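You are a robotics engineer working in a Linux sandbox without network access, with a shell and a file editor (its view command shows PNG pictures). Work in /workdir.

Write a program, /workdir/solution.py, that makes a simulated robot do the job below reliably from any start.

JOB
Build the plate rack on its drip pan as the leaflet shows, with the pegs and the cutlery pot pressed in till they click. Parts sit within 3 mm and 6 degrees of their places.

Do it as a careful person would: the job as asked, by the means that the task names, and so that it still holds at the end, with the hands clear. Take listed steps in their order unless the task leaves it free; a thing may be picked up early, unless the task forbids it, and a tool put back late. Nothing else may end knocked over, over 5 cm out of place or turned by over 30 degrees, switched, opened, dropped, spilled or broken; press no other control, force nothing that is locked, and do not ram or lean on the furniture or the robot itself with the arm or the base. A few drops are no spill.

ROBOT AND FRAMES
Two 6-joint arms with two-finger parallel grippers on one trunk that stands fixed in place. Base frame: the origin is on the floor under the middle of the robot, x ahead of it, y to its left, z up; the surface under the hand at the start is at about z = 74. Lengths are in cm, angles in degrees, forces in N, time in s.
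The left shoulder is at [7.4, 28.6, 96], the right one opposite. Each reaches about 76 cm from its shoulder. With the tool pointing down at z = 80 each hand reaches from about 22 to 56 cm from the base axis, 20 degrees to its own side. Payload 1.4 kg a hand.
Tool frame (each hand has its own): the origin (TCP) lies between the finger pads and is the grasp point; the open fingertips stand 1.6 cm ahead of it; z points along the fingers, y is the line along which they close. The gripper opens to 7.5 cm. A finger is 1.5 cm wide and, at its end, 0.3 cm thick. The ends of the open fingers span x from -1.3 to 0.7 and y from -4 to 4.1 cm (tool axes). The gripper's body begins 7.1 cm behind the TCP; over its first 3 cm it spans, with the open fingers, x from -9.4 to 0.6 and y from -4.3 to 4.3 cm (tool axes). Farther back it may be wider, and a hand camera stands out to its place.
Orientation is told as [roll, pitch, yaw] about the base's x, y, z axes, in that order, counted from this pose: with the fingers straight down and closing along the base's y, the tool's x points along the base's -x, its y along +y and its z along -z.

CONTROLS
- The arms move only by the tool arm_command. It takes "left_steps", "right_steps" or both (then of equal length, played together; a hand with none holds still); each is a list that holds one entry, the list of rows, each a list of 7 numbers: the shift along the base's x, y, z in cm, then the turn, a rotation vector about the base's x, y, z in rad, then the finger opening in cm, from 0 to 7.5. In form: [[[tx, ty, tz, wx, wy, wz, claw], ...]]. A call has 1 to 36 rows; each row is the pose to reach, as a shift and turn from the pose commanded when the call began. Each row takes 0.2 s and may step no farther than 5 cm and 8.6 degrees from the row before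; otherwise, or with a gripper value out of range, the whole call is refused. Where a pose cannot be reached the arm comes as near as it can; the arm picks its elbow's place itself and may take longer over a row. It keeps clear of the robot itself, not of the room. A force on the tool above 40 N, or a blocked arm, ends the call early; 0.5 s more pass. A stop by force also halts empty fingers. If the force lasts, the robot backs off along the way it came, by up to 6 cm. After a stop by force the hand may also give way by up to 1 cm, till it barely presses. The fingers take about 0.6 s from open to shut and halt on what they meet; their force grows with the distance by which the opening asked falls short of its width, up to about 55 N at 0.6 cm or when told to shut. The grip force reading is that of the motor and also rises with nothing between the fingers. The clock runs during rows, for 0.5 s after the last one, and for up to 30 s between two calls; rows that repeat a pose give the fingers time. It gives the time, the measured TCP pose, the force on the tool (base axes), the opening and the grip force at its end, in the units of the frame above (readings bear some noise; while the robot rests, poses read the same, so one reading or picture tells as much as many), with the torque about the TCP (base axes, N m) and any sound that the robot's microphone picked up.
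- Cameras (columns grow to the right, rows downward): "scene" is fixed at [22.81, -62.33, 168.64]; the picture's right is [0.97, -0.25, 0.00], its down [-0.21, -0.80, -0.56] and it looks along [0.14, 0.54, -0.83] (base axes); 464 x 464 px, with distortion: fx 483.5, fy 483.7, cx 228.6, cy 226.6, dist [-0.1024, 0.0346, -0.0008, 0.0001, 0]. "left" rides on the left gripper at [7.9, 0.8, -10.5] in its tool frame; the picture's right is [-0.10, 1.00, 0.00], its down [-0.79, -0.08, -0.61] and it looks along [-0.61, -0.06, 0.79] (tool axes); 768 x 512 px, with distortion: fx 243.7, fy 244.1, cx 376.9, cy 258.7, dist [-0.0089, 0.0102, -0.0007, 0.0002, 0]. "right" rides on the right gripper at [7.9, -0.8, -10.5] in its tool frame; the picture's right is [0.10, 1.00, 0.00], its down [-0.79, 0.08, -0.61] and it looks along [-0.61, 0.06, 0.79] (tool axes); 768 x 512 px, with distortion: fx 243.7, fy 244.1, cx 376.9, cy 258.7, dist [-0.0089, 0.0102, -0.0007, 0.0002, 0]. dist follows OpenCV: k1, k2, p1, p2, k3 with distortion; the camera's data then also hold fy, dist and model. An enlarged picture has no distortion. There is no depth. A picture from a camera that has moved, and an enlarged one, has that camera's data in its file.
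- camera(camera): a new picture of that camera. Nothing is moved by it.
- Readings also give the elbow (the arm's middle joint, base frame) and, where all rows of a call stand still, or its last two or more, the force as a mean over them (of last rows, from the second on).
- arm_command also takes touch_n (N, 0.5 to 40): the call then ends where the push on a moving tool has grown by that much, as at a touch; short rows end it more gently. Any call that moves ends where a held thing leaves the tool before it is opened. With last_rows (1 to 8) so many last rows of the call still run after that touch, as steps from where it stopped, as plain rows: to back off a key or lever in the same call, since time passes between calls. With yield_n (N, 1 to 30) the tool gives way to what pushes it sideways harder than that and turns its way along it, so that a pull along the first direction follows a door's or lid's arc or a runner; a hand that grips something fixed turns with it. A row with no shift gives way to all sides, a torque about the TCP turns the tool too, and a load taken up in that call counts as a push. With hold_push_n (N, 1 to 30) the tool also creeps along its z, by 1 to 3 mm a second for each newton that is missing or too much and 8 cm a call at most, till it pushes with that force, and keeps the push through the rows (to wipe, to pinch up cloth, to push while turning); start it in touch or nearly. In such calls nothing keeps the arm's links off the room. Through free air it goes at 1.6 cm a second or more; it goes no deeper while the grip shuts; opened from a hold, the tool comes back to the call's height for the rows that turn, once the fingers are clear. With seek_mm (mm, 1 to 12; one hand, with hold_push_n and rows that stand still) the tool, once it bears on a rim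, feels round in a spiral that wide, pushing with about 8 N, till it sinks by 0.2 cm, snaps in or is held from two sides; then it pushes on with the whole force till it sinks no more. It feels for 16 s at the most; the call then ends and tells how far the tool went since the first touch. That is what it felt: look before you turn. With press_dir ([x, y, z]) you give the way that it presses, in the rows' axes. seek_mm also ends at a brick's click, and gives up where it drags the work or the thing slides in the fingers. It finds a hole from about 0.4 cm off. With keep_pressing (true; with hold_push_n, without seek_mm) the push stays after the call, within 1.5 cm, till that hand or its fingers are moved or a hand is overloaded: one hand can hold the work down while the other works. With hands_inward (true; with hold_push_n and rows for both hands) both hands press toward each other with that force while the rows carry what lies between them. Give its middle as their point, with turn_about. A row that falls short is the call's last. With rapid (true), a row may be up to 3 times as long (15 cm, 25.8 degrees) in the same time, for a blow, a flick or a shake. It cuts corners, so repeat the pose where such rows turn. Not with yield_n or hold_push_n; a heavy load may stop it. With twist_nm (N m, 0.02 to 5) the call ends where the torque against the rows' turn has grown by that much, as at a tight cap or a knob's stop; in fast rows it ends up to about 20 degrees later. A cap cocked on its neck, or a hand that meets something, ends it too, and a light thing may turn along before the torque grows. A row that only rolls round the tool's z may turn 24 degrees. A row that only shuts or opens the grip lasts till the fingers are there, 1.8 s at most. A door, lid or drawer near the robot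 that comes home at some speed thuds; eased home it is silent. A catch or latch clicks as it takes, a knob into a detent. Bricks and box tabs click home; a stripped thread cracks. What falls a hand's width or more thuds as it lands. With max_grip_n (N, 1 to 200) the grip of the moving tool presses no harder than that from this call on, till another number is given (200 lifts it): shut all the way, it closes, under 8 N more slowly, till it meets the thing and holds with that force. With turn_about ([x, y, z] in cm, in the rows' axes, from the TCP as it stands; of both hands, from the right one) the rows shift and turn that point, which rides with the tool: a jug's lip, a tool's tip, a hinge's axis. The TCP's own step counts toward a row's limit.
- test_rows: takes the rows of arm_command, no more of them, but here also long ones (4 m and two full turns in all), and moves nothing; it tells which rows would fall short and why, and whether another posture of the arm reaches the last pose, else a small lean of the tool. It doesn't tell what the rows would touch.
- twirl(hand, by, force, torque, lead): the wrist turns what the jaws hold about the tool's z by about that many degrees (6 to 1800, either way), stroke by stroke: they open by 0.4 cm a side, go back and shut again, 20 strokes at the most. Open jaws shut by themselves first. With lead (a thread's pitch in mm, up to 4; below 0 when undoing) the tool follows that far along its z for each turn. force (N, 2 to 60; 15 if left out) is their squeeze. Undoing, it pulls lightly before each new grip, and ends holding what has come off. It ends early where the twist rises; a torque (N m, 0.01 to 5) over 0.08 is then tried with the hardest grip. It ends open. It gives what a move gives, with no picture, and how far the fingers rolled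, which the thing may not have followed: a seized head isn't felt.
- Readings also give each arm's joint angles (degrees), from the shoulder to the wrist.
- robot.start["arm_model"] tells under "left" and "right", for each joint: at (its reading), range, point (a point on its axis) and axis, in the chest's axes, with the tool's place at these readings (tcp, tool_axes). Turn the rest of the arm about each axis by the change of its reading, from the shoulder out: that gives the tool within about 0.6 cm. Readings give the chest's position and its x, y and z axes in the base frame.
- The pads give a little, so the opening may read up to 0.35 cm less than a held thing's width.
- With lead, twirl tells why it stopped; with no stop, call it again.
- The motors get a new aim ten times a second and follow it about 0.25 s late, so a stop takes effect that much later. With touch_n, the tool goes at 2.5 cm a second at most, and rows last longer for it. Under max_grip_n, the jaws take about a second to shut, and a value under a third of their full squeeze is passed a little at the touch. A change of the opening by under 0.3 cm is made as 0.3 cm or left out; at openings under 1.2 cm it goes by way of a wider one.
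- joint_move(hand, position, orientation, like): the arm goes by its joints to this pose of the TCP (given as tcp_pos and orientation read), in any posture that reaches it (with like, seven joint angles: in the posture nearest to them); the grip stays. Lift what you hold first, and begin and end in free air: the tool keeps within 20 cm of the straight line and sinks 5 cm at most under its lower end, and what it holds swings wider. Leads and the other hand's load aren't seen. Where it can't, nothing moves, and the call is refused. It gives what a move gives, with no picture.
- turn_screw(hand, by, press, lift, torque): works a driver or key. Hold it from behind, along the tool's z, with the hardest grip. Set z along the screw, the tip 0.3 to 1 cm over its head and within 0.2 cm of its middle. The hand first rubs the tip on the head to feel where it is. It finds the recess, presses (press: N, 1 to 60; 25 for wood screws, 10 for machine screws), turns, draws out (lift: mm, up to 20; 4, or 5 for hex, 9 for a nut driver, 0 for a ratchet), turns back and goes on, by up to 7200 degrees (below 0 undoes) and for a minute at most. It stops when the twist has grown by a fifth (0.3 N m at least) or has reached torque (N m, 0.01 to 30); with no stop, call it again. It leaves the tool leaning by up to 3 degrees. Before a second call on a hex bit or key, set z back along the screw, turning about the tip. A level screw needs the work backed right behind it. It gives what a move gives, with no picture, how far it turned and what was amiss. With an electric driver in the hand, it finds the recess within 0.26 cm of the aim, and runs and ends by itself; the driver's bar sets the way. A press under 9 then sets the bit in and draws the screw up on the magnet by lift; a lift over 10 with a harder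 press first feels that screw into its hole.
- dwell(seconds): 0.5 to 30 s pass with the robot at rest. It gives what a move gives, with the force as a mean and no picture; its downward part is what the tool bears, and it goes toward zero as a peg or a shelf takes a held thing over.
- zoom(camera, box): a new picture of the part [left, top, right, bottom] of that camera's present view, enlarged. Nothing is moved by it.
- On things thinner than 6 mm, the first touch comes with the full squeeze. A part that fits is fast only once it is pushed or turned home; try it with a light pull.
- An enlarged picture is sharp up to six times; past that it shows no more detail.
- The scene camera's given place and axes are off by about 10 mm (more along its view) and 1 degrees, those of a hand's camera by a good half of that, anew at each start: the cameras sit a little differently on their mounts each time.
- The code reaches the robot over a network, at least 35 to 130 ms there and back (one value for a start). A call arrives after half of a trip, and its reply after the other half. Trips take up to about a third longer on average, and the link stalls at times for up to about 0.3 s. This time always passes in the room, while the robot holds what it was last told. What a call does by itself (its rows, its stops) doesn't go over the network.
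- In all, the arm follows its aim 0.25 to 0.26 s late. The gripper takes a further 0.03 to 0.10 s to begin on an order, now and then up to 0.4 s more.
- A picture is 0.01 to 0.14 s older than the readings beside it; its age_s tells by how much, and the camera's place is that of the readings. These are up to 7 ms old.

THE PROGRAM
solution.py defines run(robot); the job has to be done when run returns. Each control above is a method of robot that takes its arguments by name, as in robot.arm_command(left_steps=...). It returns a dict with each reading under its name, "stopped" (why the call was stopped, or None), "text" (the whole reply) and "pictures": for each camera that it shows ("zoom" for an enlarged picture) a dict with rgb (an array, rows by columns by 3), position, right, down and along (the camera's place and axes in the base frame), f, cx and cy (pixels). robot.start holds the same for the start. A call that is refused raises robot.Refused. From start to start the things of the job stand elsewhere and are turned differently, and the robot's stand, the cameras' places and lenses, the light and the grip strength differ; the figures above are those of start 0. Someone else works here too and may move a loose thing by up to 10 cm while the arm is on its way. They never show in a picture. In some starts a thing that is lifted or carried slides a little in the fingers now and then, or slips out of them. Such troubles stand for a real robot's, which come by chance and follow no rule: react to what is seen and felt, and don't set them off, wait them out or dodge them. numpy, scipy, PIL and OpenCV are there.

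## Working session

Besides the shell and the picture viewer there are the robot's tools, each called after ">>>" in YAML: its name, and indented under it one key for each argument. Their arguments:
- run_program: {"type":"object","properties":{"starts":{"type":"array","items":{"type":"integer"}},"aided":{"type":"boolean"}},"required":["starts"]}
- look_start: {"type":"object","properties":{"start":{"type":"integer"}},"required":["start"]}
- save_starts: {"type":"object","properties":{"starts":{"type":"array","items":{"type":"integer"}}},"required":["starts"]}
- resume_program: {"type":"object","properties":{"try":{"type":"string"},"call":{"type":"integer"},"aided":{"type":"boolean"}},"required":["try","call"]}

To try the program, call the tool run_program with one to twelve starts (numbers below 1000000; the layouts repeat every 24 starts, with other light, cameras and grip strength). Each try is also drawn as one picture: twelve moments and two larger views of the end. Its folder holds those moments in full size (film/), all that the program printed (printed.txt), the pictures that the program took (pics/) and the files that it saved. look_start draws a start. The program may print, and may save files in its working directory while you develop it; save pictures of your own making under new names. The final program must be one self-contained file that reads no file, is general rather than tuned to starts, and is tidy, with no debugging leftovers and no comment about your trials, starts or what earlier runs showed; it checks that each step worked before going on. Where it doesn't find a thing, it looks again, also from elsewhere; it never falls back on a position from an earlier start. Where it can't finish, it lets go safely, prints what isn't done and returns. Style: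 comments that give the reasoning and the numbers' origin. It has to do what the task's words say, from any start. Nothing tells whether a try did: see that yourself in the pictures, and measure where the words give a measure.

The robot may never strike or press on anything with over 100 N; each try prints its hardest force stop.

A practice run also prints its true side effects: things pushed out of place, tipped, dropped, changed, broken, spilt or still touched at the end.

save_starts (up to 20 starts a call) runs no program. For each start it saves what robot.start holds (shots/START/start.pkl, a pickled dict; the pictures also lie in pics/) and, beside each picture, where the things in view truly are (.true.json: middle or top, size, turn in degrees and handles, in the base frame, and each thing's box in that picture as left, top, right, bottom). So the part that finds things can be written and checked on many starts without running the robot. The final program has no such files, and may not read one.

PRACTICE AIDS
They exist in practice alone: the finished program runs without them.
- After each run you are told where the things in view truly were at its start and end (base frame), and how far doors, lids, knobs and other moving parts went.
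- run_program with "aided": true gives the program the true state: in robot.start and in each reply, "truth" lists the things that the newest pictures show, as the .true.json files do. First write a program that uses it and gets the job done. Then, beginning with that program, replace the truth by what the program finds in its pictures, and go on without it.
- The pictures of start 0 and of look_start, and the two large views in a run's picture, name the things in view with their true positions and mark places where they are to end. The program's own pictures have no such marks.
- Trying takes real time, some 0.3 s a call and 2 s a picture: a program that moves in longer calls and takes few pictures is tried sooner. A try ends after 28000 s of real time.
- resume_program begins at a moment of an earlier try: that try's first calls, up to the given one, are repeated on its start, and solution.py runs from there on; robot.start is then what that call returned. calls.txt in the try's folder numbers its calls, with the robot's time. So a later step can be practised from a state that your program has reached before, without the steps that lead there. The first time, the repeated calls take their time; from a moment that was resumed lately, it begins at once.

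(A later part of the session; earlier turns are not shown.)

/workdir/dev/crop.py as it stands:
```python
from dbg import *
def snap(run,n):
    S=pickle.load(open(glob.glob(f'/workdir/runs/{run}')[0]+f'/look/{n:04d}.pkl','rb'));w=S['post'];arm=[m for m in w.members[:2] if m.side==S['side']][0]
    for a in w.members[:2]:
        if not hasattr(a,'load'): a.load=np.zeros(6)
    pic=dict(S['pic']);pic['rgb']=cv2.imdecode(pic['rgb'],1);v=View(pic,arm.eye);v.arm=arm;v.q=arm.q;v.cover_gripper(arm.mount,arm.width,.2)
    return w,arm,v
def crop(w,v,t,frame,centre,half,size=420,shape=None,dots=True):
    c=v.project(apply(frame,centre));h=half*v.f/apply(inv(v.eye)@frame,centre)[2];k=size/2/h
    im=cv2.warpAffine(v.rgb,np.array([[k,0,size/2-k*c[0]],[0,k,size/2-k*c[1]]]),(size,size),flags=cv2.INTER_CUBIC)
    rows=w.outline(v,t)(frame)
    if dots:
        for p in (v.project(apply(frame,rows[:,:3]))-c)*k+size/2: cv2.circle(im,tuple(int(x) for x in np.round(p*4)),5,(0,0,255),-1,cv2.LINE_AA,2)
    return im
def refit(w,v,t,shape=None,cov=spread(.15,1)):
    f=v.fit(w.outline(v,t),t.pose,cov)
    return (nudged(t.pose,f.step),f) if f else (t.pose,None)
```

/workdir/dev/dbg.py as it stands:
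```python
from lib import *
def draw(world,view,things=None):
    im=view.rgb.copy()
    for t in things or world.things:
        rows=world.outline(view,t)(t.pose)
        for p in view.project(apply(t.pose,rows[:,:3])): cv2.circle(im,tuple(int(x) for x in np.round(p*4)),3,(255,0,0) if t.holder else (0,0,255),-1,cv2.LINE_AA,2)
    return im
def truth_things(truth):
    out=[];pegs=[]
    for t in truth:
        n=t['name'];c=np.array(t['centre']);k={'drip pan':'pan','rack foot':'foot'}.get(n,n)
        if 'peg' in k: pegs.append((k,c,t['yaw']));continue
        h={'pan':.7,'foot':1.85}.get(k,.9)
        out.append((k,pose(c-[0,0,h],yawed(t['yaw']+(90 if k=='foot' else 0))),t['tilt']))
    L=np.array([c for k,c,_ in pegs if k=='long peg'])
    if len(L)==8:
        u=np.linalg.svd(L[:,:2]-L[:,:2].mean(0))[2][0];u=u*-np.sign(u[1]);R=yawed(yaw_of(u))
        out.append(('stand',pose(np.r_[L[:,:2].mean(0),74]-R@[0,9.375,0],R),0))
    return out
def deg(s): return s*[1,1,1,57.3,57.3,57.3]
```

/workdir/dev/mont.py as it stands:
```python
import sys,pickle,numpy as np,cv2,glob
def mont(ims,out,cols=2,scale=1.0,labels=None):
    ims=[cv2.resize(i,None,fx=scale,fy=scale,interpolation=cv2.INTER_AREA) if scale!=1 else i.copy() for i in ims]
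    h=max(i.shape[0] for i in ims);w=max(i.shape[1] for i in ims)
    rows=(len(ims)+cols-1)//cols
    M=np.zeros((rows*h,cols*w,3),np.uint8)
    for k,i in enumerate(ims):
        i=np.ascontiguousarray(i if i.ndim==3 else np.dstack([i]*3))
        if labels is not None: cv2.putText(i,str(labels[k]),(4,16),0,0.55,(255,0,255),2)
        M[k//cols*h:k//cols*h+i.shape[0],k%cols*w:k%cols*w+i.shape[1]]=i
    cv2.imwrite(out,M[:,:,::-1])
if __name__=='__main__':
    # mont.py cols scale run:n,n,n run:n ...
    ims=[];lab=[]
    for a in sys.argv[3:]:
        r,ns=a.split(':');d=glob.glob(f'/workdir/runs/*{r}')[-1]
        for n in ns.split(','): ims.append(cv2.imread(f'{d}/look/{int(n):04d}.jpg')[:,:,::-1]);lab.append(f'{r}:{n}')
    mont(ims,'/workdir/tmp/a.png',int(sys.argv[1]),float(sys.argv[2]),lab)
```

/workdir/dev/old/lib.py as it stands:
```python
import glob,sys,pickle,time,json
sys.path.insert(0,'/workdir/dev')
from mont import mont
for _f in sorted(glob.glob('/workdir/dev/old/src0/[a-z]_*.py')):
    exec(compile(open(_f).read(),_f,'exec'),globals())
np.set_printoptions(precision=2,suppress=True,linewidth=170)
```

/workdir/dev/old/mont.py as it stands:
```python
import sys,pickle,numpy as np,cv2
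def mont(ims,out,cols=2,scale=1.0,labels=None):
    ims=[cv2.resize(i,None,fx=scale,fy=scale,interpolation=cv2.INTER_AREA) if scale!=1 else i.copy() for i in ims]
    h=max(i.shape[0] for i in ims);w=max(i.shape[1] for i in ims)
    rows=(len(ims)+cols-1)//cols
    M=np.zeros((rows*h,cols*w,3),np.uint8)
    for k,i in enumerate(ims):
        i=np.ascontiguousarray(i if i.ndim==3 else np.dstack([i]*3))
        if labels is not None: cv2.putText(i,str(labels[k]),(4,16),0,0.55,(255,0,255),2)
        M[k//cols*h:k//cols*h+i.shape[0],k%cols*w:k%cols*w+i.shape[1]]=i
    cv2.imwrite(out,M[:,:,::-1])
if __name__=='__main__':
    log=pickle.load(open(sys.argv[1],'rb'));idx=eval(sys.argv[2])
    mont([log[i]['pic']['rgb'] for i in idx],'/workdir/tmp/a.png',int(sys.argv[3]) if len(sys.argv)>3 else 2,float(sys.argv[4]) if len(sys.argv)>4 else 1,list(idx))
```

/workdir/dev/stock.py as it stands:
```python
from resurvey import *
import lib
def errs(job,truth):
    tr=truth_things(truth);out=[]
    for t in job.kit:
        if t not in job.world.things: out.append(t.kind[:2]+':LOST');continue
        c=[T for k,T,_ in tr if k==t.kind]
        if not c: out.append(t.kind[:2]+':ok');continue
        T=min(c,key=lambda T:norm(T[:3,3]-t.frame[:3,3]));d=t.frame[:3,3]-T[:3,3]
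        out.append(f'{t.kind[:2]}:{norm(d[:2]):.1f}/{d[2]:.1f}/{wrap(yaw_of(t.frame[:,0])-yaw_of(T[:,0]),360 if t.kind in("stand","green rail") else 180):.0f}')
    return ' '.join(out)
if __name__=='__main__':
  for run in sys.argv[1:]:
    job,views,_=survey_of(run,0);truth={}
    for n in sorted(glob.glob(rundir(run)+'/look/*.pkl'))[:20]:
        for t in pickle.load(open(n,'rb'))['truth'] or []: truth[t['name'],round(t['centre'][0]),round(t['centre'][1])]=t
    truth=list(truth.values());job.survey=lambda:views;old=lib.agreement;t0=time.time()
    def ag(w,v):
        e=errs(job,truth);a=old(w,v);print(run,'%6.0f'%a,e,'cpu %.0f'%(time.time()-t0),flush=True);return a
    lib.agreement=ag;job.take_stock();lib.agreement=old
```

View /workdir/tmp/a.png

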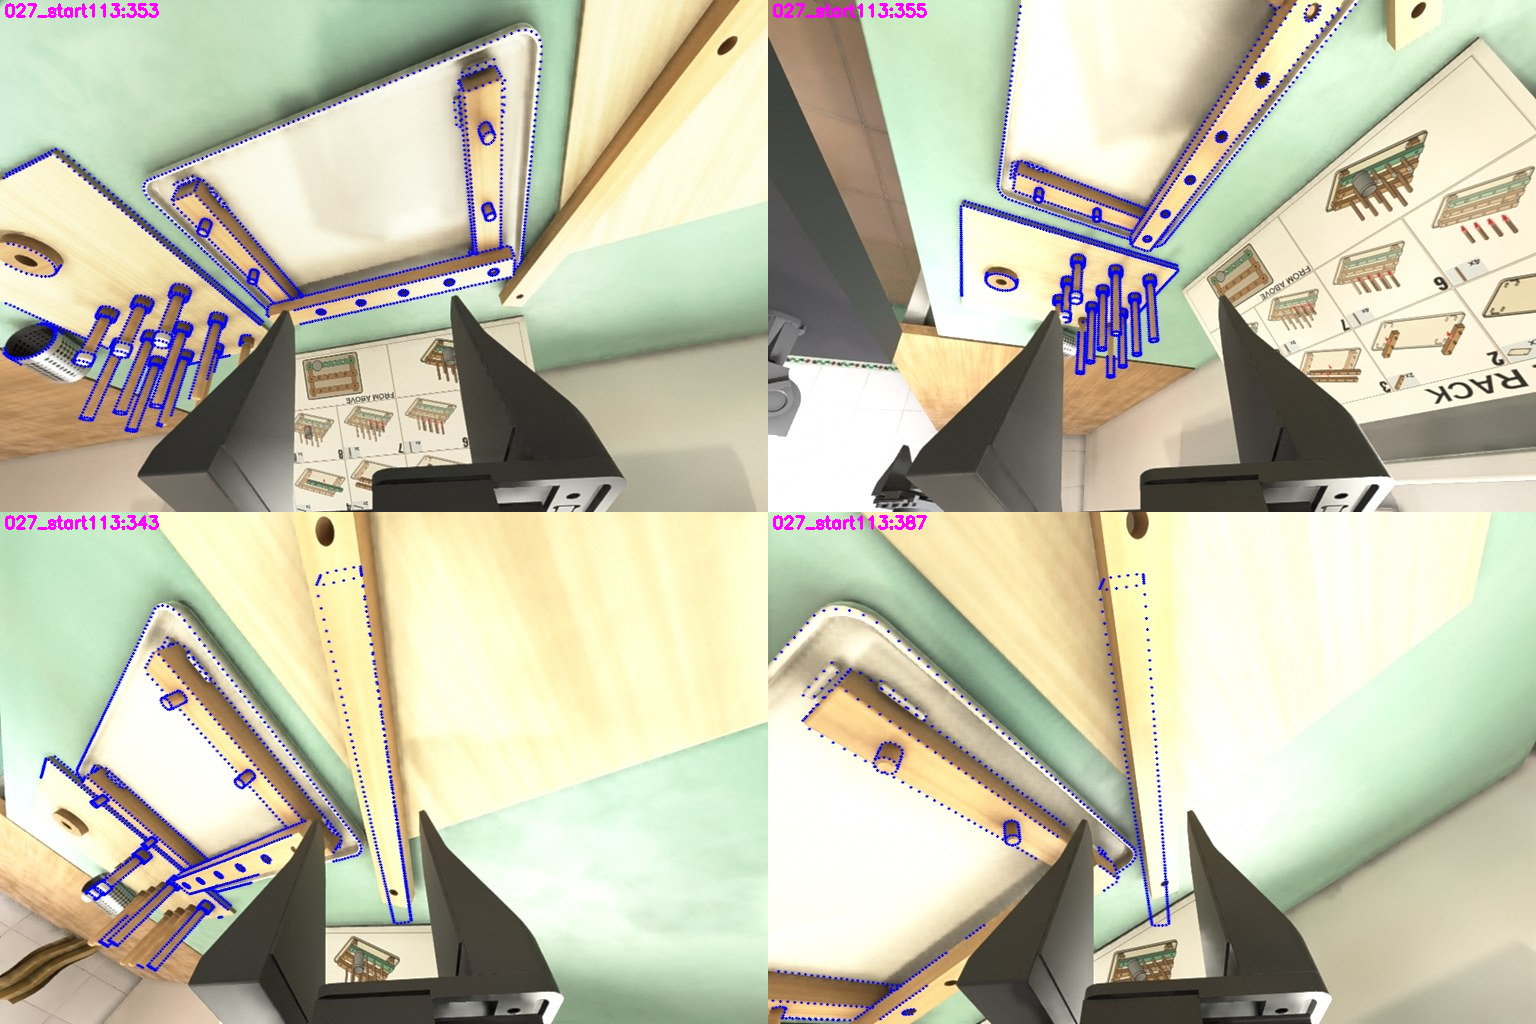

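```bash
cd /workdir; for r in 119 121; do cat runs/027_start$r/printed.txt | cut -c1-200; n=$(grep -n "FORCED" runs/027_start$r/log.txt | tail -1 | cut -d: -f1); tail -n +$((n-8)) runs/027_start$r/log.txt | grep  "^\[\|find\|STOP\|FORCED"  | cut -c1-170 | head -70; done
```

```text
short peg in hole 2 of the front rail: the right arm stopped: forced drop in row 3
short peg in hole 2 of the front rail: the right arm stopped: forced drop in row 7
pot in hole 4 of the front rail: the right arm stopped: forced drop in row 5
pot in hole 4 of the front rail: no hand can bring a pot to its place
pot in hole 4 of the front rail: no hand can bring a pot to its place
pot in hole 4 of the front rail: no hand can bring a pot to its place
pot in hole 4 of the front rail: no hand can bring a pot to its place
pot in hole 4 of the front rail: no hand can bring a pot to its place
pot in hole 4 of the front rail: no hand can bring a pot to its place
Not done: pot in hole 4 of the front rail
end 807 calls 1199 s 62 min
[666] t984 pick right pot [-0.1 -0.   2.2]z[0.95 0.17 0.26]
[675] t1000 pass_over pot [ 38.  -4. 102.]z[ 0.52  0.74 -0.42] [0.  0.  6.6]z[-0.   -0.26 -0.97]
  [677] FORCED DROP row 5
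[677] t1000 recover the right arm stopped: forced drop in row 5
[677] t1000 lose pot
[679] t1007 survey
  find pot False [ 32.8 -20.9  76.2]z[-0.  0.  1.]  cpu 1
[712] t1056 survey
  find pot False [ 32.8 -20.9  76.2]z[-0.  0.  1.]  cpu 1
[743] t1103 survey
  find pot False [ 32.8 -20.9  76.2]z[-0.  0.  1.]  cpu 1
[774] t1150 survey
  find pot False [ 32.8 -20.9  76.2]z[-0.  0.  1.]  cpu 1
[807] t1199 fetch pot in hole 4 of the front rail
[807] t1199 choose pot in hole 4 of the front rail
[807] t1199 recover no hand can bring a pot to its place
[807] t1199 fetch pot in hole 4 of the front rail
[807] t1199 choose pot in hole 4 of the front rail
[807] t1199 recover no hand can bring a pot to its place
[807] t1199 fetch pot in hole 4 of the front rail
[807] t1199 choose pot in hole 4 of the front rail
[807] t1199 recover no hand can bring a pot to its place
[807] t1199 fetch pot in hole 4 of the front rail
[807] t1199 choose pot in hole 4 of the front rail
[807] t1199 recover no hand can bring a pot to its place
[807] t1199 fetch pot in hole 4 of the front rail
[807] t1199 choose pot in hole 4 of the front rail
[807] t1199 recover no hand can bring a pot to its place
[807] t1199 fetch pot in hole 4 of the front rail
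[807] t1199 choose pot in hole 4 of the front rail
[807] t1199 recover no hand can bring a pot to its place
left foot: the left foot is not seated
back rail: the left arm stopped: forced drop in row 2
middle rail: the left arm stopped: forced drop in row 1
long peg in hole 1 of the middle rail: the right arm stopped: forced drop in row 4
long peg in hole 4 of the middle rail: no hand can bring a long peg to its place
long peg in hole 4 of the middle rail: the long peg did not show where expected
long peg in hole 4 of the middle rail: the long peg did not show where expected
long peg in hole 4 of the middle rail: the long peg did not show where expected
long peg in hole 4 of the middle rail: the long peg did not show where expected
long peg in hole 4 of the middle rail: no hand can bring a long peg to its place
long peg in hole 4 of the middle rail: the long peg did not show where expected
Not done: long peg in hole 4 of the middle rail, short peg in hole 1 of the front rail, short peg in hole 2 of the front rail, short peg in hole 3 of the front rail, pot in hole 4 of the front rail
end 1280 calls 1987 s 77 min
[485] t688 pick right long peg [0.  0.  7.5]z[-0.19  0.51 -0.84]
[494] t704 fit long peg in hole 1 of the middle rail long peg
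  [496] FORCED DROP row 4
[496] t704 recover the right arm stopped: forced drop in row 4
[496] t704 lose long peg
[497] t709 survey
  find long peg False [ 53.4 -10.4  76.1]z[-0.   -0.02  1.  ]  cpu 9
[532] t761 fetch long peg in hole 1 of the middle rail
[532] t761 choose long peg in hole 1 of the middle rail
[532] t761 pick right long peg [0.  0.  7.5]z[-0.09  0.54 -0.84]
[540] t784 fit long peg in hole 1 of the middle rail long peg
[542] t789 post_witness long peg in hole 1 of the middle rail long peg
  [571] STOP/SOUND None ['heard: snap']
[574] t824 fetch long peg in hole 2 of the middle rail
[574] t824 choose long peg in hole 2 of the middle rail
[574] t824 pick right long peg [0.  0.  7.5]z[-0.07  0.42 -0.91]
[584] t841 fit long peg in hole 2 of the middle rail long peg
[586] t846 post_witness long peg in hole 2 of the middle rail long peg
  [610] STOP/SOUND None ['heard: snap']
[613] t877 fetch long peg in hole 3 of the middle rail
[613] t877 choose long peg in hole 3 of the middle rail
[613] t877 pick right long peg [0.  0.  7.5]z[-0.07  0.42 -0.91]
[623] t894 fit long peg in hole 3 of the middle rail long peg
[625] t898 post_witness long peg in hole 3 of the middle rail long peg
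  [642] STOP/SOUND None ['heard: snap']
[645] t924 survey
  find long peg False [ 53.5 -10.3  76.1]z[ 0.01 -0.01  1.  ]  cpu 7
[679] t974 survey
  find long peg True [ 28.8 -12.9  75.1]z[ 0.03  0.96 -0.27] yaw -90 cpu 6
[712] t1026 fetch long peg in hole 4 of the middle rail
[712] t1026 choose long peg in hole 4 of the middle rail
[712] t1026 recover no hand can bring a long peg to its place
[712] t1026 lose long peg
[712] t1026 survey
  find long peg True [45.8 -2.4 76.6]z[ 0.23  0.97 -0.09] yaw -100 cpu 6
[746] t1083 fetch long peg in hole 4 of the middle rail
[746] t1083 choose long peg in hole 4 of the middle rail
[746] t1083 pick right long peg [-1.1 -0.4  4.8]z[0.7  0.25 0.67]
[749] t1099 recover the long peg did not show where expected
[749] t1099 lose long peg
[750] t1102 survey
  find long peg False [ 53.3 -10.4  76.1]z[0. 0. 1.]  cpu 7
[784] t1153 survey
  find long peg False [ 53.3 -10.4  76.1]z[-0.  0.  1.]  cpu 10
[817] t1206 survey
  find long peg True [46.1  0.2 77.9]z[ 0.27  0.94 -0.23] yaw -106 cpu 11
[851] t1263 fetch long peg in hole 4 of the middle rail
[851] t1263 choose long peg in hole 4 of the middle rail
[851] t1263 pick right long peg [-1.1 -0.4  4.8]z[0.7  0.25 0.67]
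[854] t1287 recover the long peg did not show where expected
[854] t1287 lose long peg
[855] t1290 survey
  find long peg False [ 53.4 -10.4  76.1]z[0. 0. 1.]  cpu 8
[889] t1342 survey
  find long peg False [ 53.4 -10.4  76.1]z[0. 0. 1.]  cpu 7
[922] t1396 survey
  find long peg True [49.2 12.2 75.8]z[-0.13 -0.98 -0.13] yaw 80 cpu 6
[956] t1451 fetch long peg in hole 4 of the middle rail
[956] t1451 choose long peg in hole 4 of the middle rail
[956] t1451 pick left long peg [-1.3  0.2  1.2]z[ 0.95 -0.17  0.26]
[959] t1465 recover the long peg did not show where expected
[959] t1465 lose long peg
[960] t1467 survey
  find long peg False [ 53.4 -10.4  76.1]z[0. 0. 1.]  cpu 6
[993] t1516 survey
  find long peg False [ 53.4 -10.4  76.1]z[0. 0. 1.]  cpu 6
[1026] t1566 survey
  find long peg True [25.7 38.7 75.6]z[-0.03  1.   -0.07] yaw -90 cpu 7
[1062] t1620 fetch long peg in hole 4 of the middle rail
[1062] t1620 choose long peg in hole 4 of the middle rail
```

```bash
cd /workdir; export OMP_NUM_THREADS=1 OPENBLAS_NUM_THREADS=1; ls runs/027_start119/film runs/027_start121/film; python dev/mont.py 2 0.9 027_start121:749,854,$(ls runs/027_start121/look | grep jpg | awk -F. '$1>735 && $1<746{printf "%d\n",$1}' | head -2 | paste -sd,); cp tmp/a.png tmp/b.png
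```

```text
runs/027_start119/film:
00_0s.png
01_37s.png
02_102s.png
03_140s.png
04_201s.png
05_290s.png
06_407s.png
07_567s.png
08_778s.png
09_910s.png
10_1071s.png
11_1199s.png

runs/027_start121/film:
00_0s.png
01_48s.png
02_117s.png
03_186s.png
04_305s.png
05_480s.png
06_666s.png
07_913s.png
08_1129s.png
09_1387s.png
10_1637s.png
11_1987s.png
```

View /workdir/runs/027_start119/film.png

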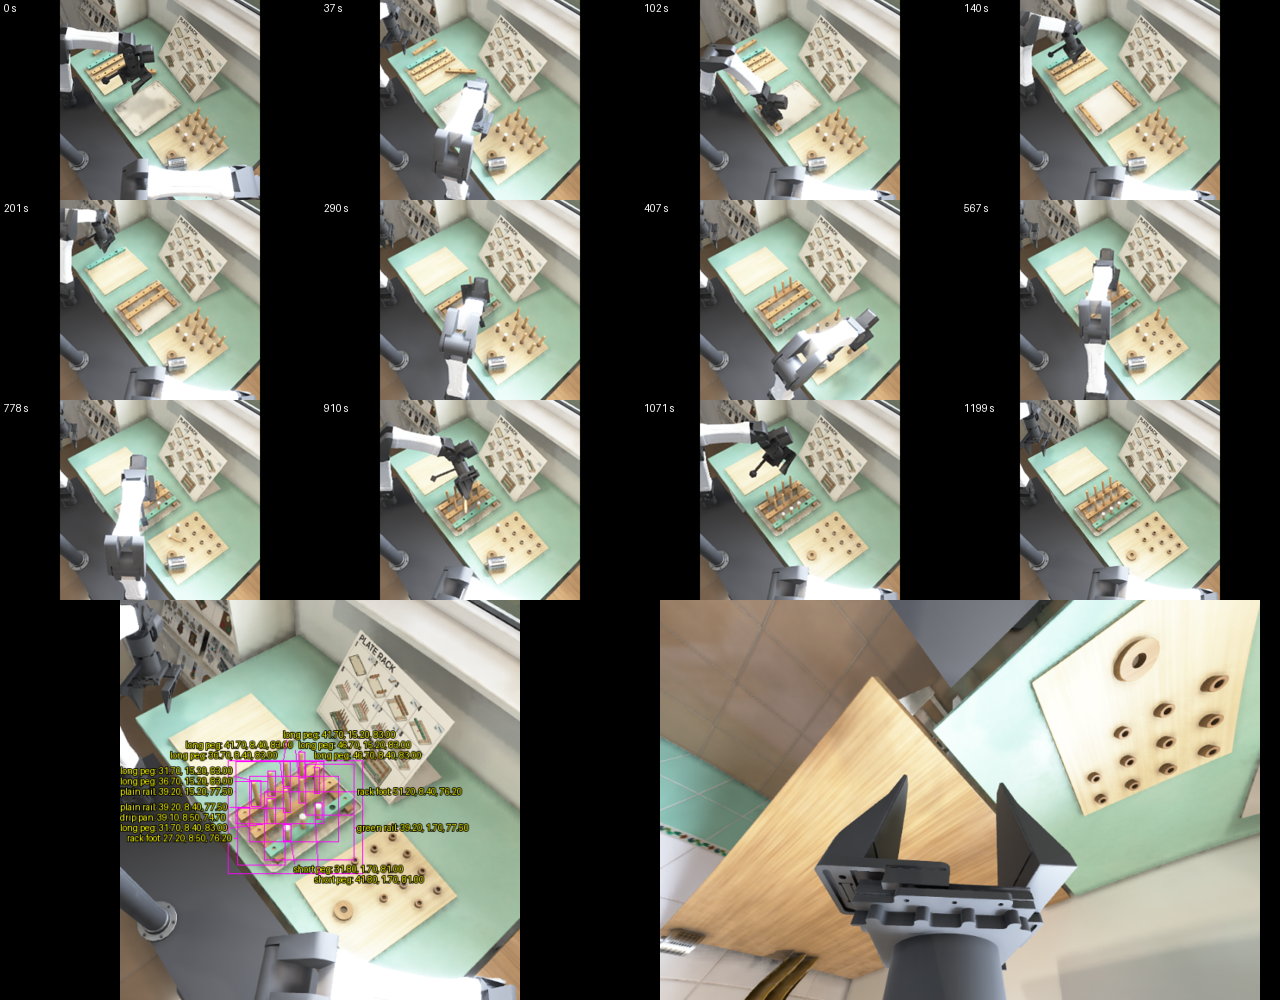

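View /workdir/tmp/b.png

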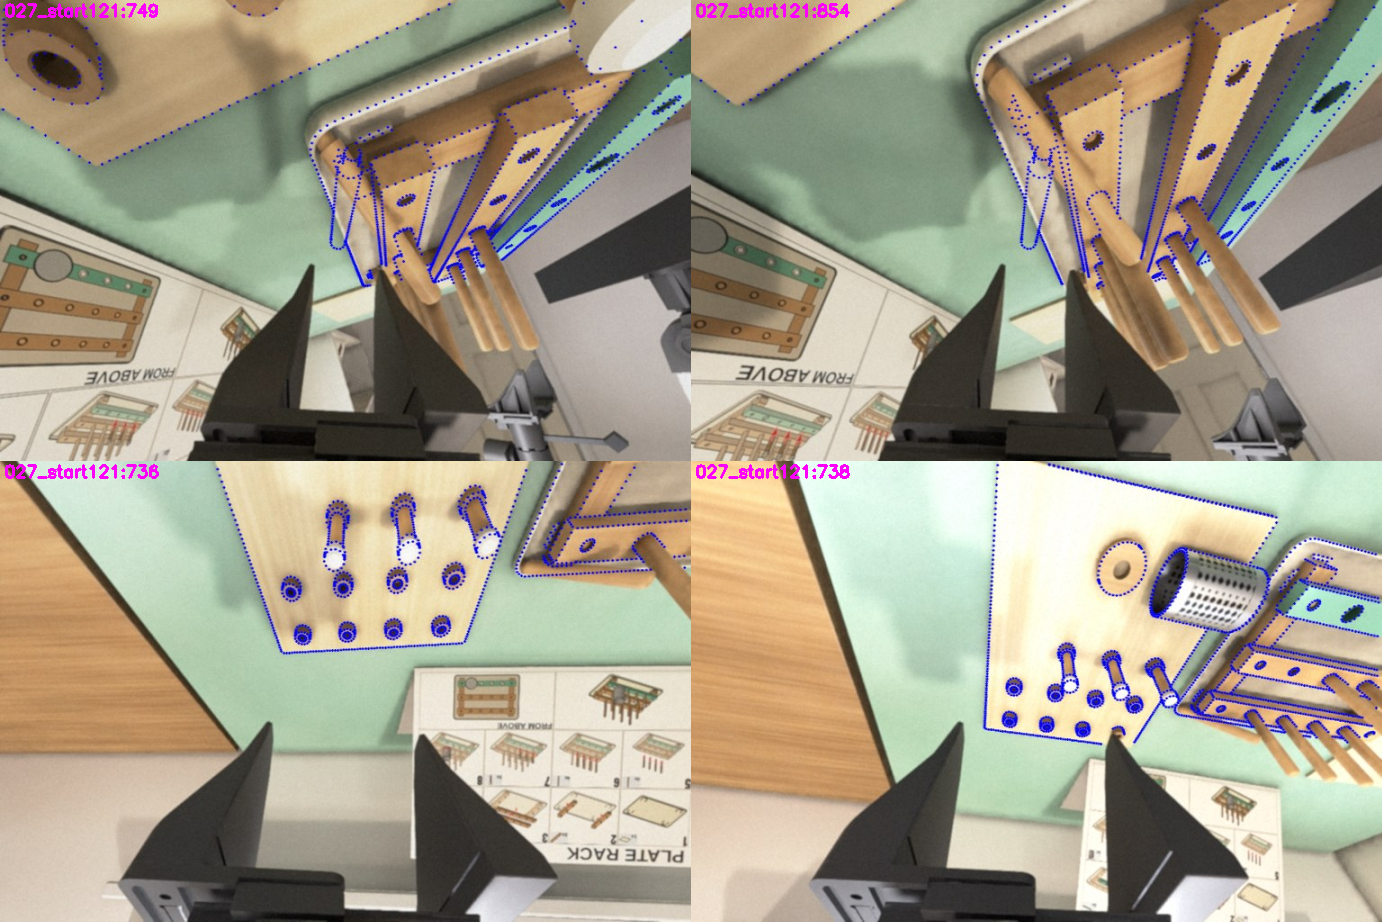

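```bash
cd /workdir/dev; cat fourth.py refind.py; cat lib.py 2>/dev/null | head -60; ls; grep -h "fourth.py" ~/.bash_history /workdir/tmp/*.sh 2>/dev/null | head
```

```text
from stock import *
import lib
def go(run,first,kinds):
    job,views,truth=survey_of(run,first)
    if first==0:
        for t in job.kit[:2]: job.seek(t,views)
        review(job.world,views)
    tr=[t for t in truth or [] if 'peg' in t['name'] and t['tilt']>8]
    for t in job.lost():
        if t.kind not in kinds: continue
        t.searches=0;t0=time.time();job.seek(t,views);m=apply(t.frame,4.5*UP) if t.frame is not None else None
        print(run,first,t.kind,t in job.world.things,m,t.frame[:3,2] if m is not None else '','off %.1f'%min([norm(m-x['centre']) for x in tr]+[99]) if m is not None else '','cpu %.0f'%(time.time()-t0),flush=True)
if __name__=='__main__':
    for a in sys.argv[2:]:
        run,n=a.split(':');go(run,int(n),sys.argv[1].split(','))
from stock import *
def show_candidates(line):
    old=lib.rating
    def rating(world,thing,vs,room):
        del line[:];f0=thing.frame.copy();r=old(world,thing,vs,room)
        if r>float(os.environ.get('MIN',.25)): print('    cand %.2f'%r,f0[:3,3],'%.0f'%yaw_of(f0[:,0]),'->',thing.frame[:3,3],'%.0f'%yaw_of(thing.frame[:,0]),'z',thing.frame[:3,2],' '.join(line[:9]))
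        del line[:];return r
    lib.rating=rating
if __name__=='__main__':
    first=int(sys.argv[2]);job,views,truth=survey_of(sys.argv[1],first);line=trace();kinds=sys.argv[3:]
    if first==0:
        for t in job.kit[:2]: job.seek(t,views)
        review(job.world,views)
    show_candidates(line)
    for t in job.lost():
        if kinds and t.kind not in kinds: continue
        t0=time.time();job.seek(t,views);print(t.kind,t in job.world.things,t.frame[:3,3] if t.frame is not None else None,'cpu %.0f'%(time.time()-t0))
    for t in truth or []: print('truth',t['name'],t['centre'],t['yaw'],t['tilt']) if 'peg' not in t['name'] or t['tilt']>8 else 0
    ims=[draw(job.world,v) for v in replay(views)];mont(ims[:int(os.environ.get('N',20))],'/workdir/tmp/a.png',4,.5,[v.n for v in views])
import glob,sys,pickle,time,json,io,os
sys.path.insert(0,'/workdir/dev')
from mont import mont
for _f in sorted(glob.glob('/workdir/src/[a-z]_*.py')):
    exec(compile(open(_f).read(),_f,'exec'),globals())
np.set_printoptions(precision=2,suppress=True,linewidth=190)
def loads(b, robot=None):
    class U(pickle.Unpickler):
        def persistent_load(s, p): return {'tap': lambda: robot, 'view': lambda: None, 'class': lambda: globals()[p[1]], 'shape': lambda: SHAPES[p[1]]}[p[0]]()
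    return U(io.BytesIO(b)).load()
def rundir(r): return sorted(glob.glob(f'/workdir/runs/*{r}'))[-1]
def shot(r,n):
    D=pickle.load(open(f'{rundir(r)}/look/{n:04d}.pkl','rb'));D['pic']['rgb']=cv2.imdecode(D['pic']['rgb'],1);return D
Shape.ceiling=np.inf;Arm.tried=();Thing.collar=None;Thing.searches=0;Thing.given_up=[]
__pycache__
barerr.py
build.py
calls.py
collar.py
crop.py
dbg.py
exp_build1.py
exp_press1.py
exp_step.py
exp_survey.py
fourth.py
harness.py
hooks.py
layouts.py
lg
lib.py
mont.py
old
passes.py
pegerr.py
refind.py
relook.py
repan.py
resurvey.py
scan.py
second.py
stock.py
surv.py
t_find.py
third.py
why
```

```bash
cd /workdir; for d in runs/02[3-7]*; do grep -B400 "find .* peg" $d/log.txt >/dev/null 2>&1 && awk -v d=$(basename $d) '/ survey$/{match($0,/\[[0-9]+\]/); s=substr($0,RSTART+1,RLENGTH-2)} /  find .* peg/{print d":"s, $0}' $d/log.txt; done | cut -c1-110
```

```text
023_start33:201   find long peg True [67.2 17.5 75.6]z[0.3  0.95 0.08] yaw 71 cpu 5
024_start72:441   find long peg True [ 44.5 -30.   75.5]z[-0.38  0.91  0.16] yaw 113 cpu 10
024_start72:484   find long peg True [ 44.2 -30.2  75.5]z[-0.29  0.94  0.16] yaw 106 cpu 11
024_start72:525   find long peg True [ 44.2 -30.2  75.6]z[-0.29  0.95  0.15] yaw 113 cpu 12
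024_start72:566   find long peg True [ 44.5 -30.2  75.4]z[-0.29  0.94  0.17] yaw 109 cpu 11
024_start72:607   find long peg True [ 44.5 -30.1  75.5]z[-0.29  0.94  0.17] yaw 115 cpu 11
024_start72:647   find long peg True [ 44.6 -30.1  75.5]z[-0.29  0.94  0.17] yaw 109 cpu 10
024_start73:616   find short peg True [ 39.4 -10.8  75.4]z[0.08 1.   0.  ] yaw 47 cpu 7
024_start76:435   find long peg True [49.2 -5.7 75.4]z[0.04 0.98 0.2 ] yaw 86 cpu 7
024_start76:702   find long peg True [ 50.5 -14.8  74.7]z[-0.65  0.76 -0.  ] yaw -54 cpu 9
024_start76:735   find long peg True [44.1 -7.6 75.6]z[ 0.65 -0.76 -0.  ] yaw 127 cpu 8
024_start78:502   find long peg True [ 59.  -17.9  75.3]z[-0.37  0.91  0.16] yaw 113 cpu 10
024_start78:547   find long peg True [56.1 -9.3 76.3]z[ 0.38 -0.92 -0.11] yaw 114 cpu 11
024_start79:751   find long peg False [ 64.4 -24.5  76.1]z[-0.  0.  1.]  cpu 7
024_start79:863   find long peg True [ 50.8 -29.1  75.6]z[ 0.94  0.26 -0.21] yaw -163 cpu 6
024_start79:911   find long peg True [ 51.1 -28.   74.8]z[ 0.96  0.26 -0.07] yaw -174 cpu 6
024_start79:945   find long peg False [ 64.3 -24.6  76.1]z[ 0.01 -0.01  1.  ]  cpu 8
024_start79:978   find long peg True [65.3 25.7 74.3]z[-1.    0.01  0.01] yaw -180 cpu 7
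024_start79:1021   find long peg True [ 59.7 -26.   74.9]z[-0.97 -0.25  0.  ] yaw -131 cpu 10
024_start79:1054   find long peg False [ 64.2 -24.6  76.1]z[0. 0. 1.]  cpu 7
024_start79:1087   find long peg True [ 59.5 -25.9  75.1]z[-0.96 -0.26  0.05] yaw -166 cpu 6
024_start80:288   find long peg True [ 57.6 -32.3  74.9]z[-0.14 -0.99 -0.04] yaw 74 cpu 6
024_start81:627   find long peg True [ 53.3 -18.3  75.1]z[ 0.39  0.92 -0.06] yaw -112 cpu 9
024_start82:440   find long peg True [ 47.5 -24.4  75.7]z[-0.08  0.85  0.52] yaw 94 cpu 6
026_start110:473   find long peg True [ 59. -20.  75.]z[-0.57 -0.81 -0.15] yaw 57 cpu 11
026_start110:678   find long peg False [ 52.3 -34.5  76.1]z[0.01 0.01 1.  ]  cpu 11
027_start112:478   find long peg True [ 53.5 -24.2  75.8]z[ 0.09  1.   -0.02] yaw -96 cpu 11
027_start114:343   find long peg True [51.4 -1.6 75.4]z[ 0.   -1.   -0.01] yaw 120 cpu 9
027_start114:389   find long peg True [51.5 -1.3 75.6]z[-0.04 -1.    0.06] yaw -91 cpu 9
027_start115:432   find long peg False [ 48.5 -22.8  76.1]z[-0.01  0.    1.  ]  cpu 8
027_start115:497   find long peg True [26.9 29.3 74.9]z[ 1.   -0.01 -0.03] yaw 180 cpu 9
027_start115:530   find long peg False [ 48.5 -22.6  76.1]z[-0.01 -0.    1.  ]  cpu 8
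027_start115:562   find long peg False [ 48.5 -22.7  76.1]z[-0.01 -0.    1.  ]  cpu 10
027_start115:595   find long peg True [41.4 30.7 74.3]z[ 1.   -0.01 -0.01] yaw 180 cpu 9
027_start115:639   find long peg True [50.5 30.8 74.7]z[-1.    0.    0.01] yaw 179 cpu 6
027_start115:680   find long peg False [ 48.5 -22.6  76.1]z[-0.  0.  1.]  cpu 7
027_start115:713   find long peg True [50.8 30.8 74.4]z[-1.    0.01  0.02] yaw 180 cpu 7
027_start115:762   find long peg False [ 48.4 -22.7  76.1]z[-0.02 -0.    1.  ]  cpu 7
027_start115:794   find long peg False [ 48.4 -22.6  76.1]z[-0.01  0.    1.  ]  cpu 8
027_start115:827   find long peg True [50.9 31.  74.4]z[-1.    0.    0.03] yaw 180 cpu 7
027_start116:623   find short peg True [39.   8.8 75. ]z[-0.05 -1.    0.02] yaw -90 cpu 9
027_start116:740   find short peg True [39.   8.9 74.9]z[-0.07 -0.99  0.09] yaw -92 cpu 11
027_start116:779   find short peg True [39.   8.7 75.1]z[-0.05 -1.    0.02] yaw -89 cpu 9
027_start116:814   find short peg True [39.1  8.7 75.1]z[-0.06 -1.    0.05] yaw -90 cpu 7
027_start116:849   find short peg True [39.   8.9 74.8]z[-0.12 -0.98  0.17] yaw -98 cpu 7
027_start116:887   find short peg True [49.  56.  74.3]z[ 1.   -0.02 -0.06] yaw 180 cpu 6
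027_start116:922   find short peg True [39.1  8.8 75. ]z[-0.06 -1.    0.03] yaw -90 cpu 6
027_start117:940   find short peg False [ 47.2 -12.8  76.1]z[0. 0. 1.]  cpu 6
027_start117:1008   find short peg False [ 47.2 -12.8  76.1]z[ 0.02 -0.04  1.  ]  cpu 5
027_start117:1042   find short peg True [45.9 10.3 75.8]z[ 0.07  0.97 -0.25] yaw -85 cpu 7
027_start117:1075   find short peg True [47.1 25.1 75.9]z[ 0.04 -1.   -0.01] yaw 91 cpu 6
027_start117:1107   find short peg False [ 47.2 -12.8  76.1]z[ 0.04 -0.05  1.  ]  cpu 5
027_start117:1140   find short peg True [46.1 10.2 75.8]z[ 0.09  0.96 -0.26] yaw -93 cpu 7
027_start117:1173   find short peg False [ 47.2 -12.8  76.1]z[-0.    0.02  1.  ]  cpu 5
027_start117:1205   find short peg False [ 47.3 -12.8  76.1]z[ 0.02 -0.03  1.  ]  cpu 6
027_start117:1238   find short peg True [57.5 34.9 74.5]z[-1.    0.04  0.04] yaw -178 cpu 7
027_start117:1275   find short peg False [ 47.2 -12.8  76.1]z[0. 0. 1.]  cpu 7
027_start117:1307   find short peg False [ 47.3 -12.8  76.1]z[-0. -0.  1.]  cpu 6
027_start117:1340   find short peg True [48.6 24.2 76. ]z[ 0.22 -0.97 -0.11] yaw 93 cpu 8
027_start117:1373   find short peg True [46.9 22.2 76.4]z[-0.11  0.98  0.18] yaw 97 cpu 8
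027_start117:1405   find short peg True [ 31.  -21.2  73.9]z[-0.01 -1.    0.02] yaw -92 cpu 7
027_start119:514   find short peg True [ 40.4 -17.7  75.4]z[-0.38  0.92  0.  ] yaw 151 cpu 8
027_start119:556   find short peg True [37.8 -9.5 75.5]z[ 0.23  0.96 -0.14] yaw -100 cpu 5
027_start120:369   find long peg True [ 38.2 -19.3  75.6]z[-0.35  0.93 -0.1 ] yaw -71 cpu 9
027_start120:599   find short peg True [ 38.5 -31.6  75.3]z[0.99 0.11 0.05] yaw 6 cpu 6
027_start120:643   find short peg True [ 36.1 -30.9  75.3]z[0.99 0.16 0.02] yaw 9 cpu 5
027_start121:497   find long peg False [ 53.4 -10.4  76.1]z[-0.   -0.02  1.  ]  cpu 9
027_start121:645   find long peg False [ 53.5 -10.3  76.1]z[ 0.01 -0.01  1.  ]  cpu 7
027_start121:679   find long peg True [ 28.8 -12.9  75.1]z[ 0.03  0.96 -0.27] yaw -90 cpu 6
027_start121:712   find long peg True [45.8 -2.4 76.6]z[ 0.23  0.97 -0.09] yaw -100 cpu 6
027_start121:750   find long peg False [ 53.3 -10.4  76.1]z[0. 0. 1.]  cpu 7
027_start121:784   find long peg False [ 53.3 -10.4  76.1]z[-0.  0.  1.]  cpu 10
027_start121:817   find long peg True [46.1  0.2 77.9]z[ 0.27  0.94 -0.23] yaw -106 cpu 11
027_start121:855   find long peg False [ 53.4 -10.4  76.1]z[0. 0. 1.]  cpu 8
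027_start121:889   find long peg False [ 53.4 -10.4  76.1]z[0. 0. 1.]  cpu 7
027_start121:922   find long peg True [49.2 12.2 75.8]z[-0.13 -0.98 -0.13] yaw 80 cpu 6
027_start121:960   find long peg False [ 53.4 -10.4  76.1]z[0. 0. 1.]  cpu 6
027_start121:993   find long peg False [ 53.4 -10.4  76.1]z[0. 0. 1.]  cpu 6
027_start121:1026   find long peg True [25.7 38.7 75.6]z[-0.03  1.   -0.07] yaw -90 cpu 7
027_start121:1071   find long peg False [ 53.5 -10.4  76.1]z[0. 0. 1.]  cpu 5
027_start121:1104   find long peg False [ 53.5 -10.4  76.1]z[0. 0. 1.]  cpu 6
027_start121:1137   find long peg True [44.2 27.3 74.7]z[-1.   -0.04 -0.07] yaw 3 cpu 7
027_start121:1173   find long peg False [ 53.5 -10.1  76.1]z[0. 0. 1.]  cpu 6
027_start121:1206   find long peg False [ 53.5 -10.1  76.1]z[0. 0. 1.]  cpu 7
027_start121:1239   find long peg True [48.4 11.2 74.6]z[-0.22 -0.97  0.07] yaw -117 cpu 7
027_start122:330   find long peg True [ 49.8 -14.4  75.5]z[-0.09  0.99  0.05] yaw 94 cpu 10
027_start123:254   find long peg True [ 55.1 -25.3  75.2]z[-0.99  0.1  -0.02] yaw -6 cpu 7
027_start123:444   find long peg True [53.6 -7.  79.1]z[-0.18  0.98  0.  ] yaw 97 cpu 7
```

```bash
cd /workdir; export OMP_NUM_THREADS=1 OPENBLAS_NUM_THREADS=1; cat tmp/crop.py; python tmp/crop.py 027_start115 432 "(44.9,-23.0,80)"; cp tmp/a.png tmp/b.png;  python tmp/crop.py 027_start121 497 "(45.3,-0.5,79.2)"
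```

```text
import sys;sys.path.insert(0,'/workdir/dev')
from refind import *
first=int(sys.argv[2]);job,views,truth=survey_of(sys.argv[1],first);lost=job.lost()
for t in lost: job.seek(t,views)
at=np.array(eval(sys.argv[3])) if len(sys.argv)>3 else lost[-1].frame[:3,3]
ims=[];ns=[]
for v in replay(views):
    p=v.project(at)
    if v.shows(p,40):
        im=draw(job.world,v,[t for t in lost if t in job.world.things] or None);r=int(v.f*11/norm(v.eye[:3,3]-at))
        ims.append((norm(v.eye[:3,3]-at),cv2.resize(cv2.getRectSubPix(im,(2*r,2*r),tuple(map(float,p))),(420,420),interpolation=cv2.INTER_CUBIC),v.n))
ims.sort(key=lambda x:x[0]);ims=ims[:6];mont([i[1] for i in ims],'/workdir/tmp/a.png',3,1,[i[2] for i in ims])
```

View /workdir/tmp/b.png

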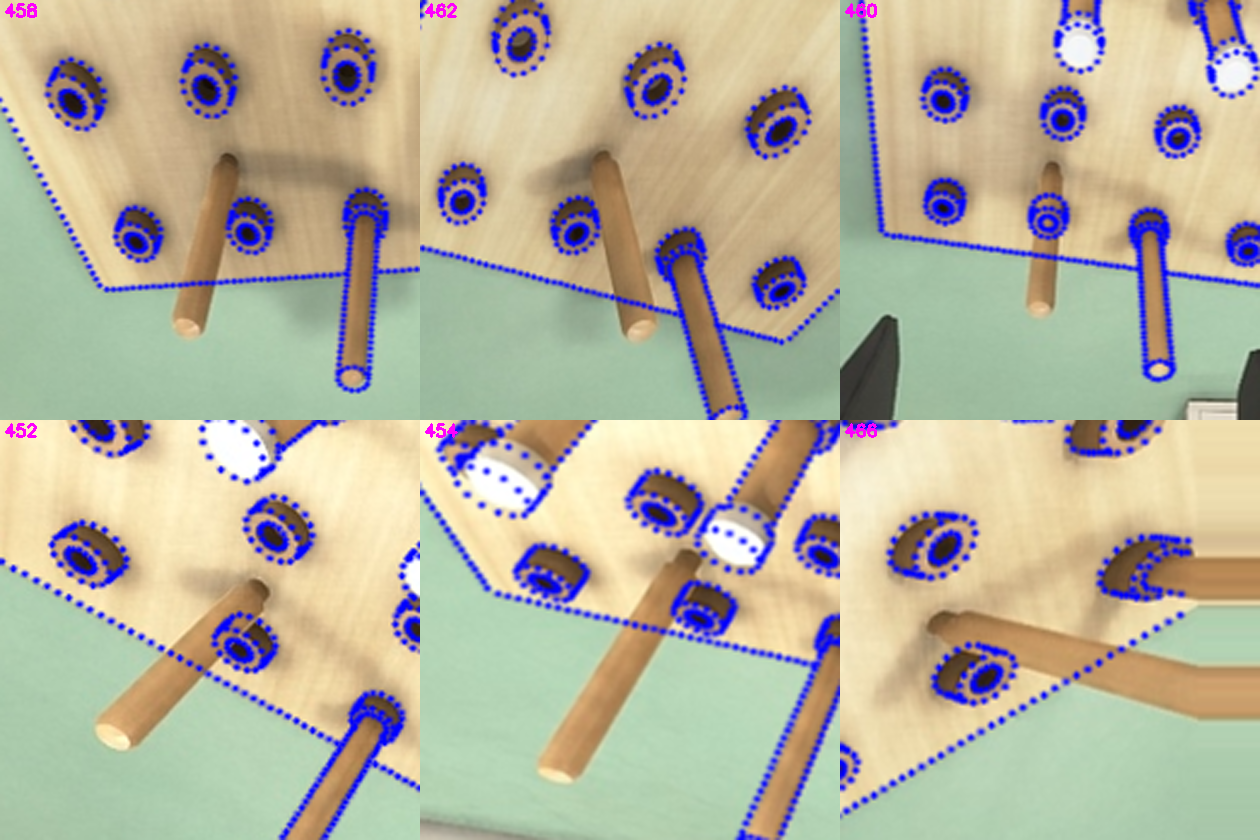

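View /workdir/tmp/a.png

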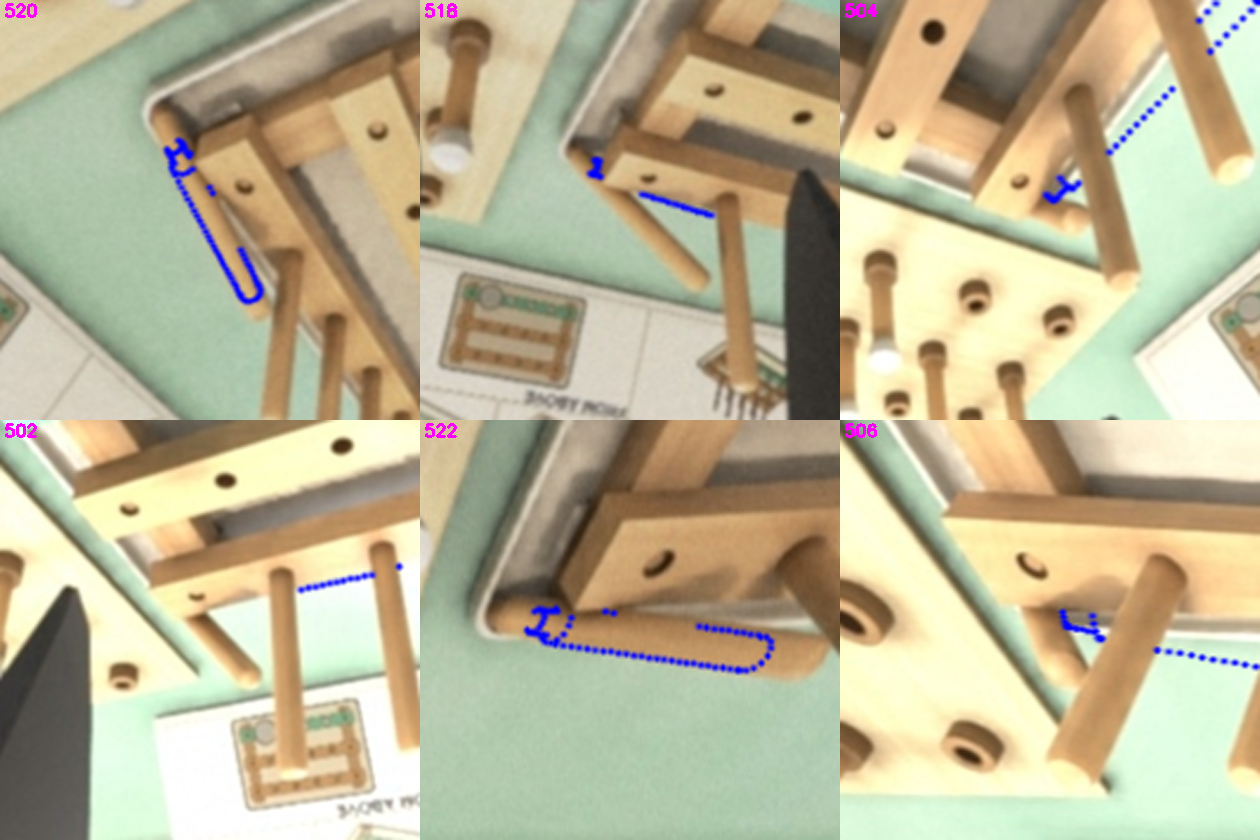

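```bash
cd /workdir/dev; export OMP_NUM_THREADS=1 OPENBLAS_NUM_THREADS=1; L="023_start33:201 024_start72:441 024_start76:435 024_start76:702 024_start78:502 024_start78:547 024_start79:863 024_start80:288 024_start81:627 024_start82:440 026_start110:473 027_start112:478 027_start114:343 027_start115:432 027_start115:497 027_start120:369 027_start121:497 027_start121:645 027_start121:712 027_start122:330 027_start123:254 027_start123:444"; S="024_start73:616 027_start116:623 027_start117:940 027_start117:1042 027_start119:514 027_start119:556 027_start120:599"; echo "$L" > ../tmp/L.txt; echo "$S" > ../tmp/S.txt
(python fourth.py "long peg" $(echo $L | cut -d' ' -f1-14) > ../tmp/base1.txt 2>&1 &) ; python fourth.py "long peg" $(echo $L | cut -d' ' -f15-) > ../tmp/base2.txt 2>&1; python fourth.py "short peg" $S >> ../tmp/base2.txt 2>&1; sleep 5; cat ../tmp/base1.txt ../tmp/base2.txt
```

```text
023_start33 201 long peg True [ 52.81 -23.66  77.7 ] [ 0.83  0.35 -0.44] off 0.8 cpu 10
024_start72 441 long peg True [ 42.63 -25.72  76.03] [-0.38  0.91  0.15] off 0.5 cpu 6
024_start76 435 long peg True [49.41 -1.29 76.39] [0.04 0.98 0.21] off 0.4 cpu 8
024_start76 702 long peg True [ 46.4  -10.24  75.08] [ 0.65 -0.76  0.  ] off 1.2 cpu 10
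024_start78 502 long peg True [ 57.63 -13.76  75.72] [-0.31  0.95  0.08] off 0.5 cpu 8
024_start78 547 long peg True [ 57.91 -13.54  75.71] [-0.33  0.94  0.06] off 0.6 cpu 14
024_start79 863 long peg True [ 55.19 -28.26  74.12] [ 0.93  0.19 -0.3 ] off 1.5 cpu 9
024_start80 288 long peg True [ 56.67 -36.72  75.03] [-0.21 -0.98  0.04] off 0.4 cpu 7
024_start81 627 long peg True [ 54.95 -14.06  74.92] [ 0.39  0.92 -0.06] off 0.7 cpu 7
024_start82 440 long peg True [ 47.19 -20.57  78.11] [-0.08  0.85  0.52] off 0.9 cpu 9
026_start110 473 long peg True [ 55.34 -24.34  75.71] [ 0.63  0.77 -0.09] off 99.0 cpu 9
027_start112 478 long peg True [ 54.43 -19.25  75.19] [ 0.09  1.   -0.01] off 99.0 cpu 8
027_start114 343 long peg True [51.19 -6.11 75.61] [-0.02 -1.    0.03] off 99.0 cpu 7
027_start115 432 long peg False [ 48.47 -22.75  80.59] [-0.    0.01  1.  ] off 99.0 cpu 7
027_start115 497 long peg False [ 48.55 -22.78  80.57] [ 0. -0.  1.] off 99.0 cpu 9
027_start120 369 long peg True [ 36.72 -15.04  75.07] [-0.36  0.93 -0.09] off 99.0 cpu 8
027_start121 497 long peg True [48.65  7.06 75.12] [ 0.32  0.92 -0.24] off 99.0 cpu 9
027_start121 645 long peg True [25.82 41.27 74.15] [-0.01  1.   -0.08] off 99.0 cpu 9
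027_start121 712 long peg False [ 53.22 -10.38  80.57] [-0.  0.  1.] off 99.0 cpu 10
027_start122 330 long peg True [49.42 -9.93 75.7 ] [-0.09  0.99  0.05] off 99.0 cpu 8
027_start123 254 long peg True [ 50.78 -25.    74.88] [-0.99  0.11 -0.01] off 99.0 cpu 9
027_start123 444 long peg True [52.92 -2.41 78.86] [-0.16  0.99 -0.03] off 99.0 cpu 9
024_start73 616 short peg True [39.76 -6.29 75.41] [ 0.08  1.   -0.  ] off 2.6 cpu 7
027_start116 623 short peg True [39.13  8.24 74.71] [ 0.09  0.99 -0.13] off 99.0 cpu 8
027_start117 940 short peg False [ 47.18 -12.69  80.57] [-0.    0.01  1.  ] off 99.0 cpu 7
027_start117 1042 short peg True [46.45 14.88 75.07] [ 0.13  0.97 -0.22] off 99.0 cpu 7
027_start119 514 short peg True [ 38.56 -13.55  75.64] [-0.4   0.92  0.04] off 99.0 cpu 6
027_start119 556 short peg True [38.94 -4.96 74.78] [ 0.23  0.96 -0.14] off 99.0 cpu 5
027_start120 599 short peg True [ 42.96 -31.13  75.45] [0.99 0.1  0.02] off 99.0 cpu 6
```

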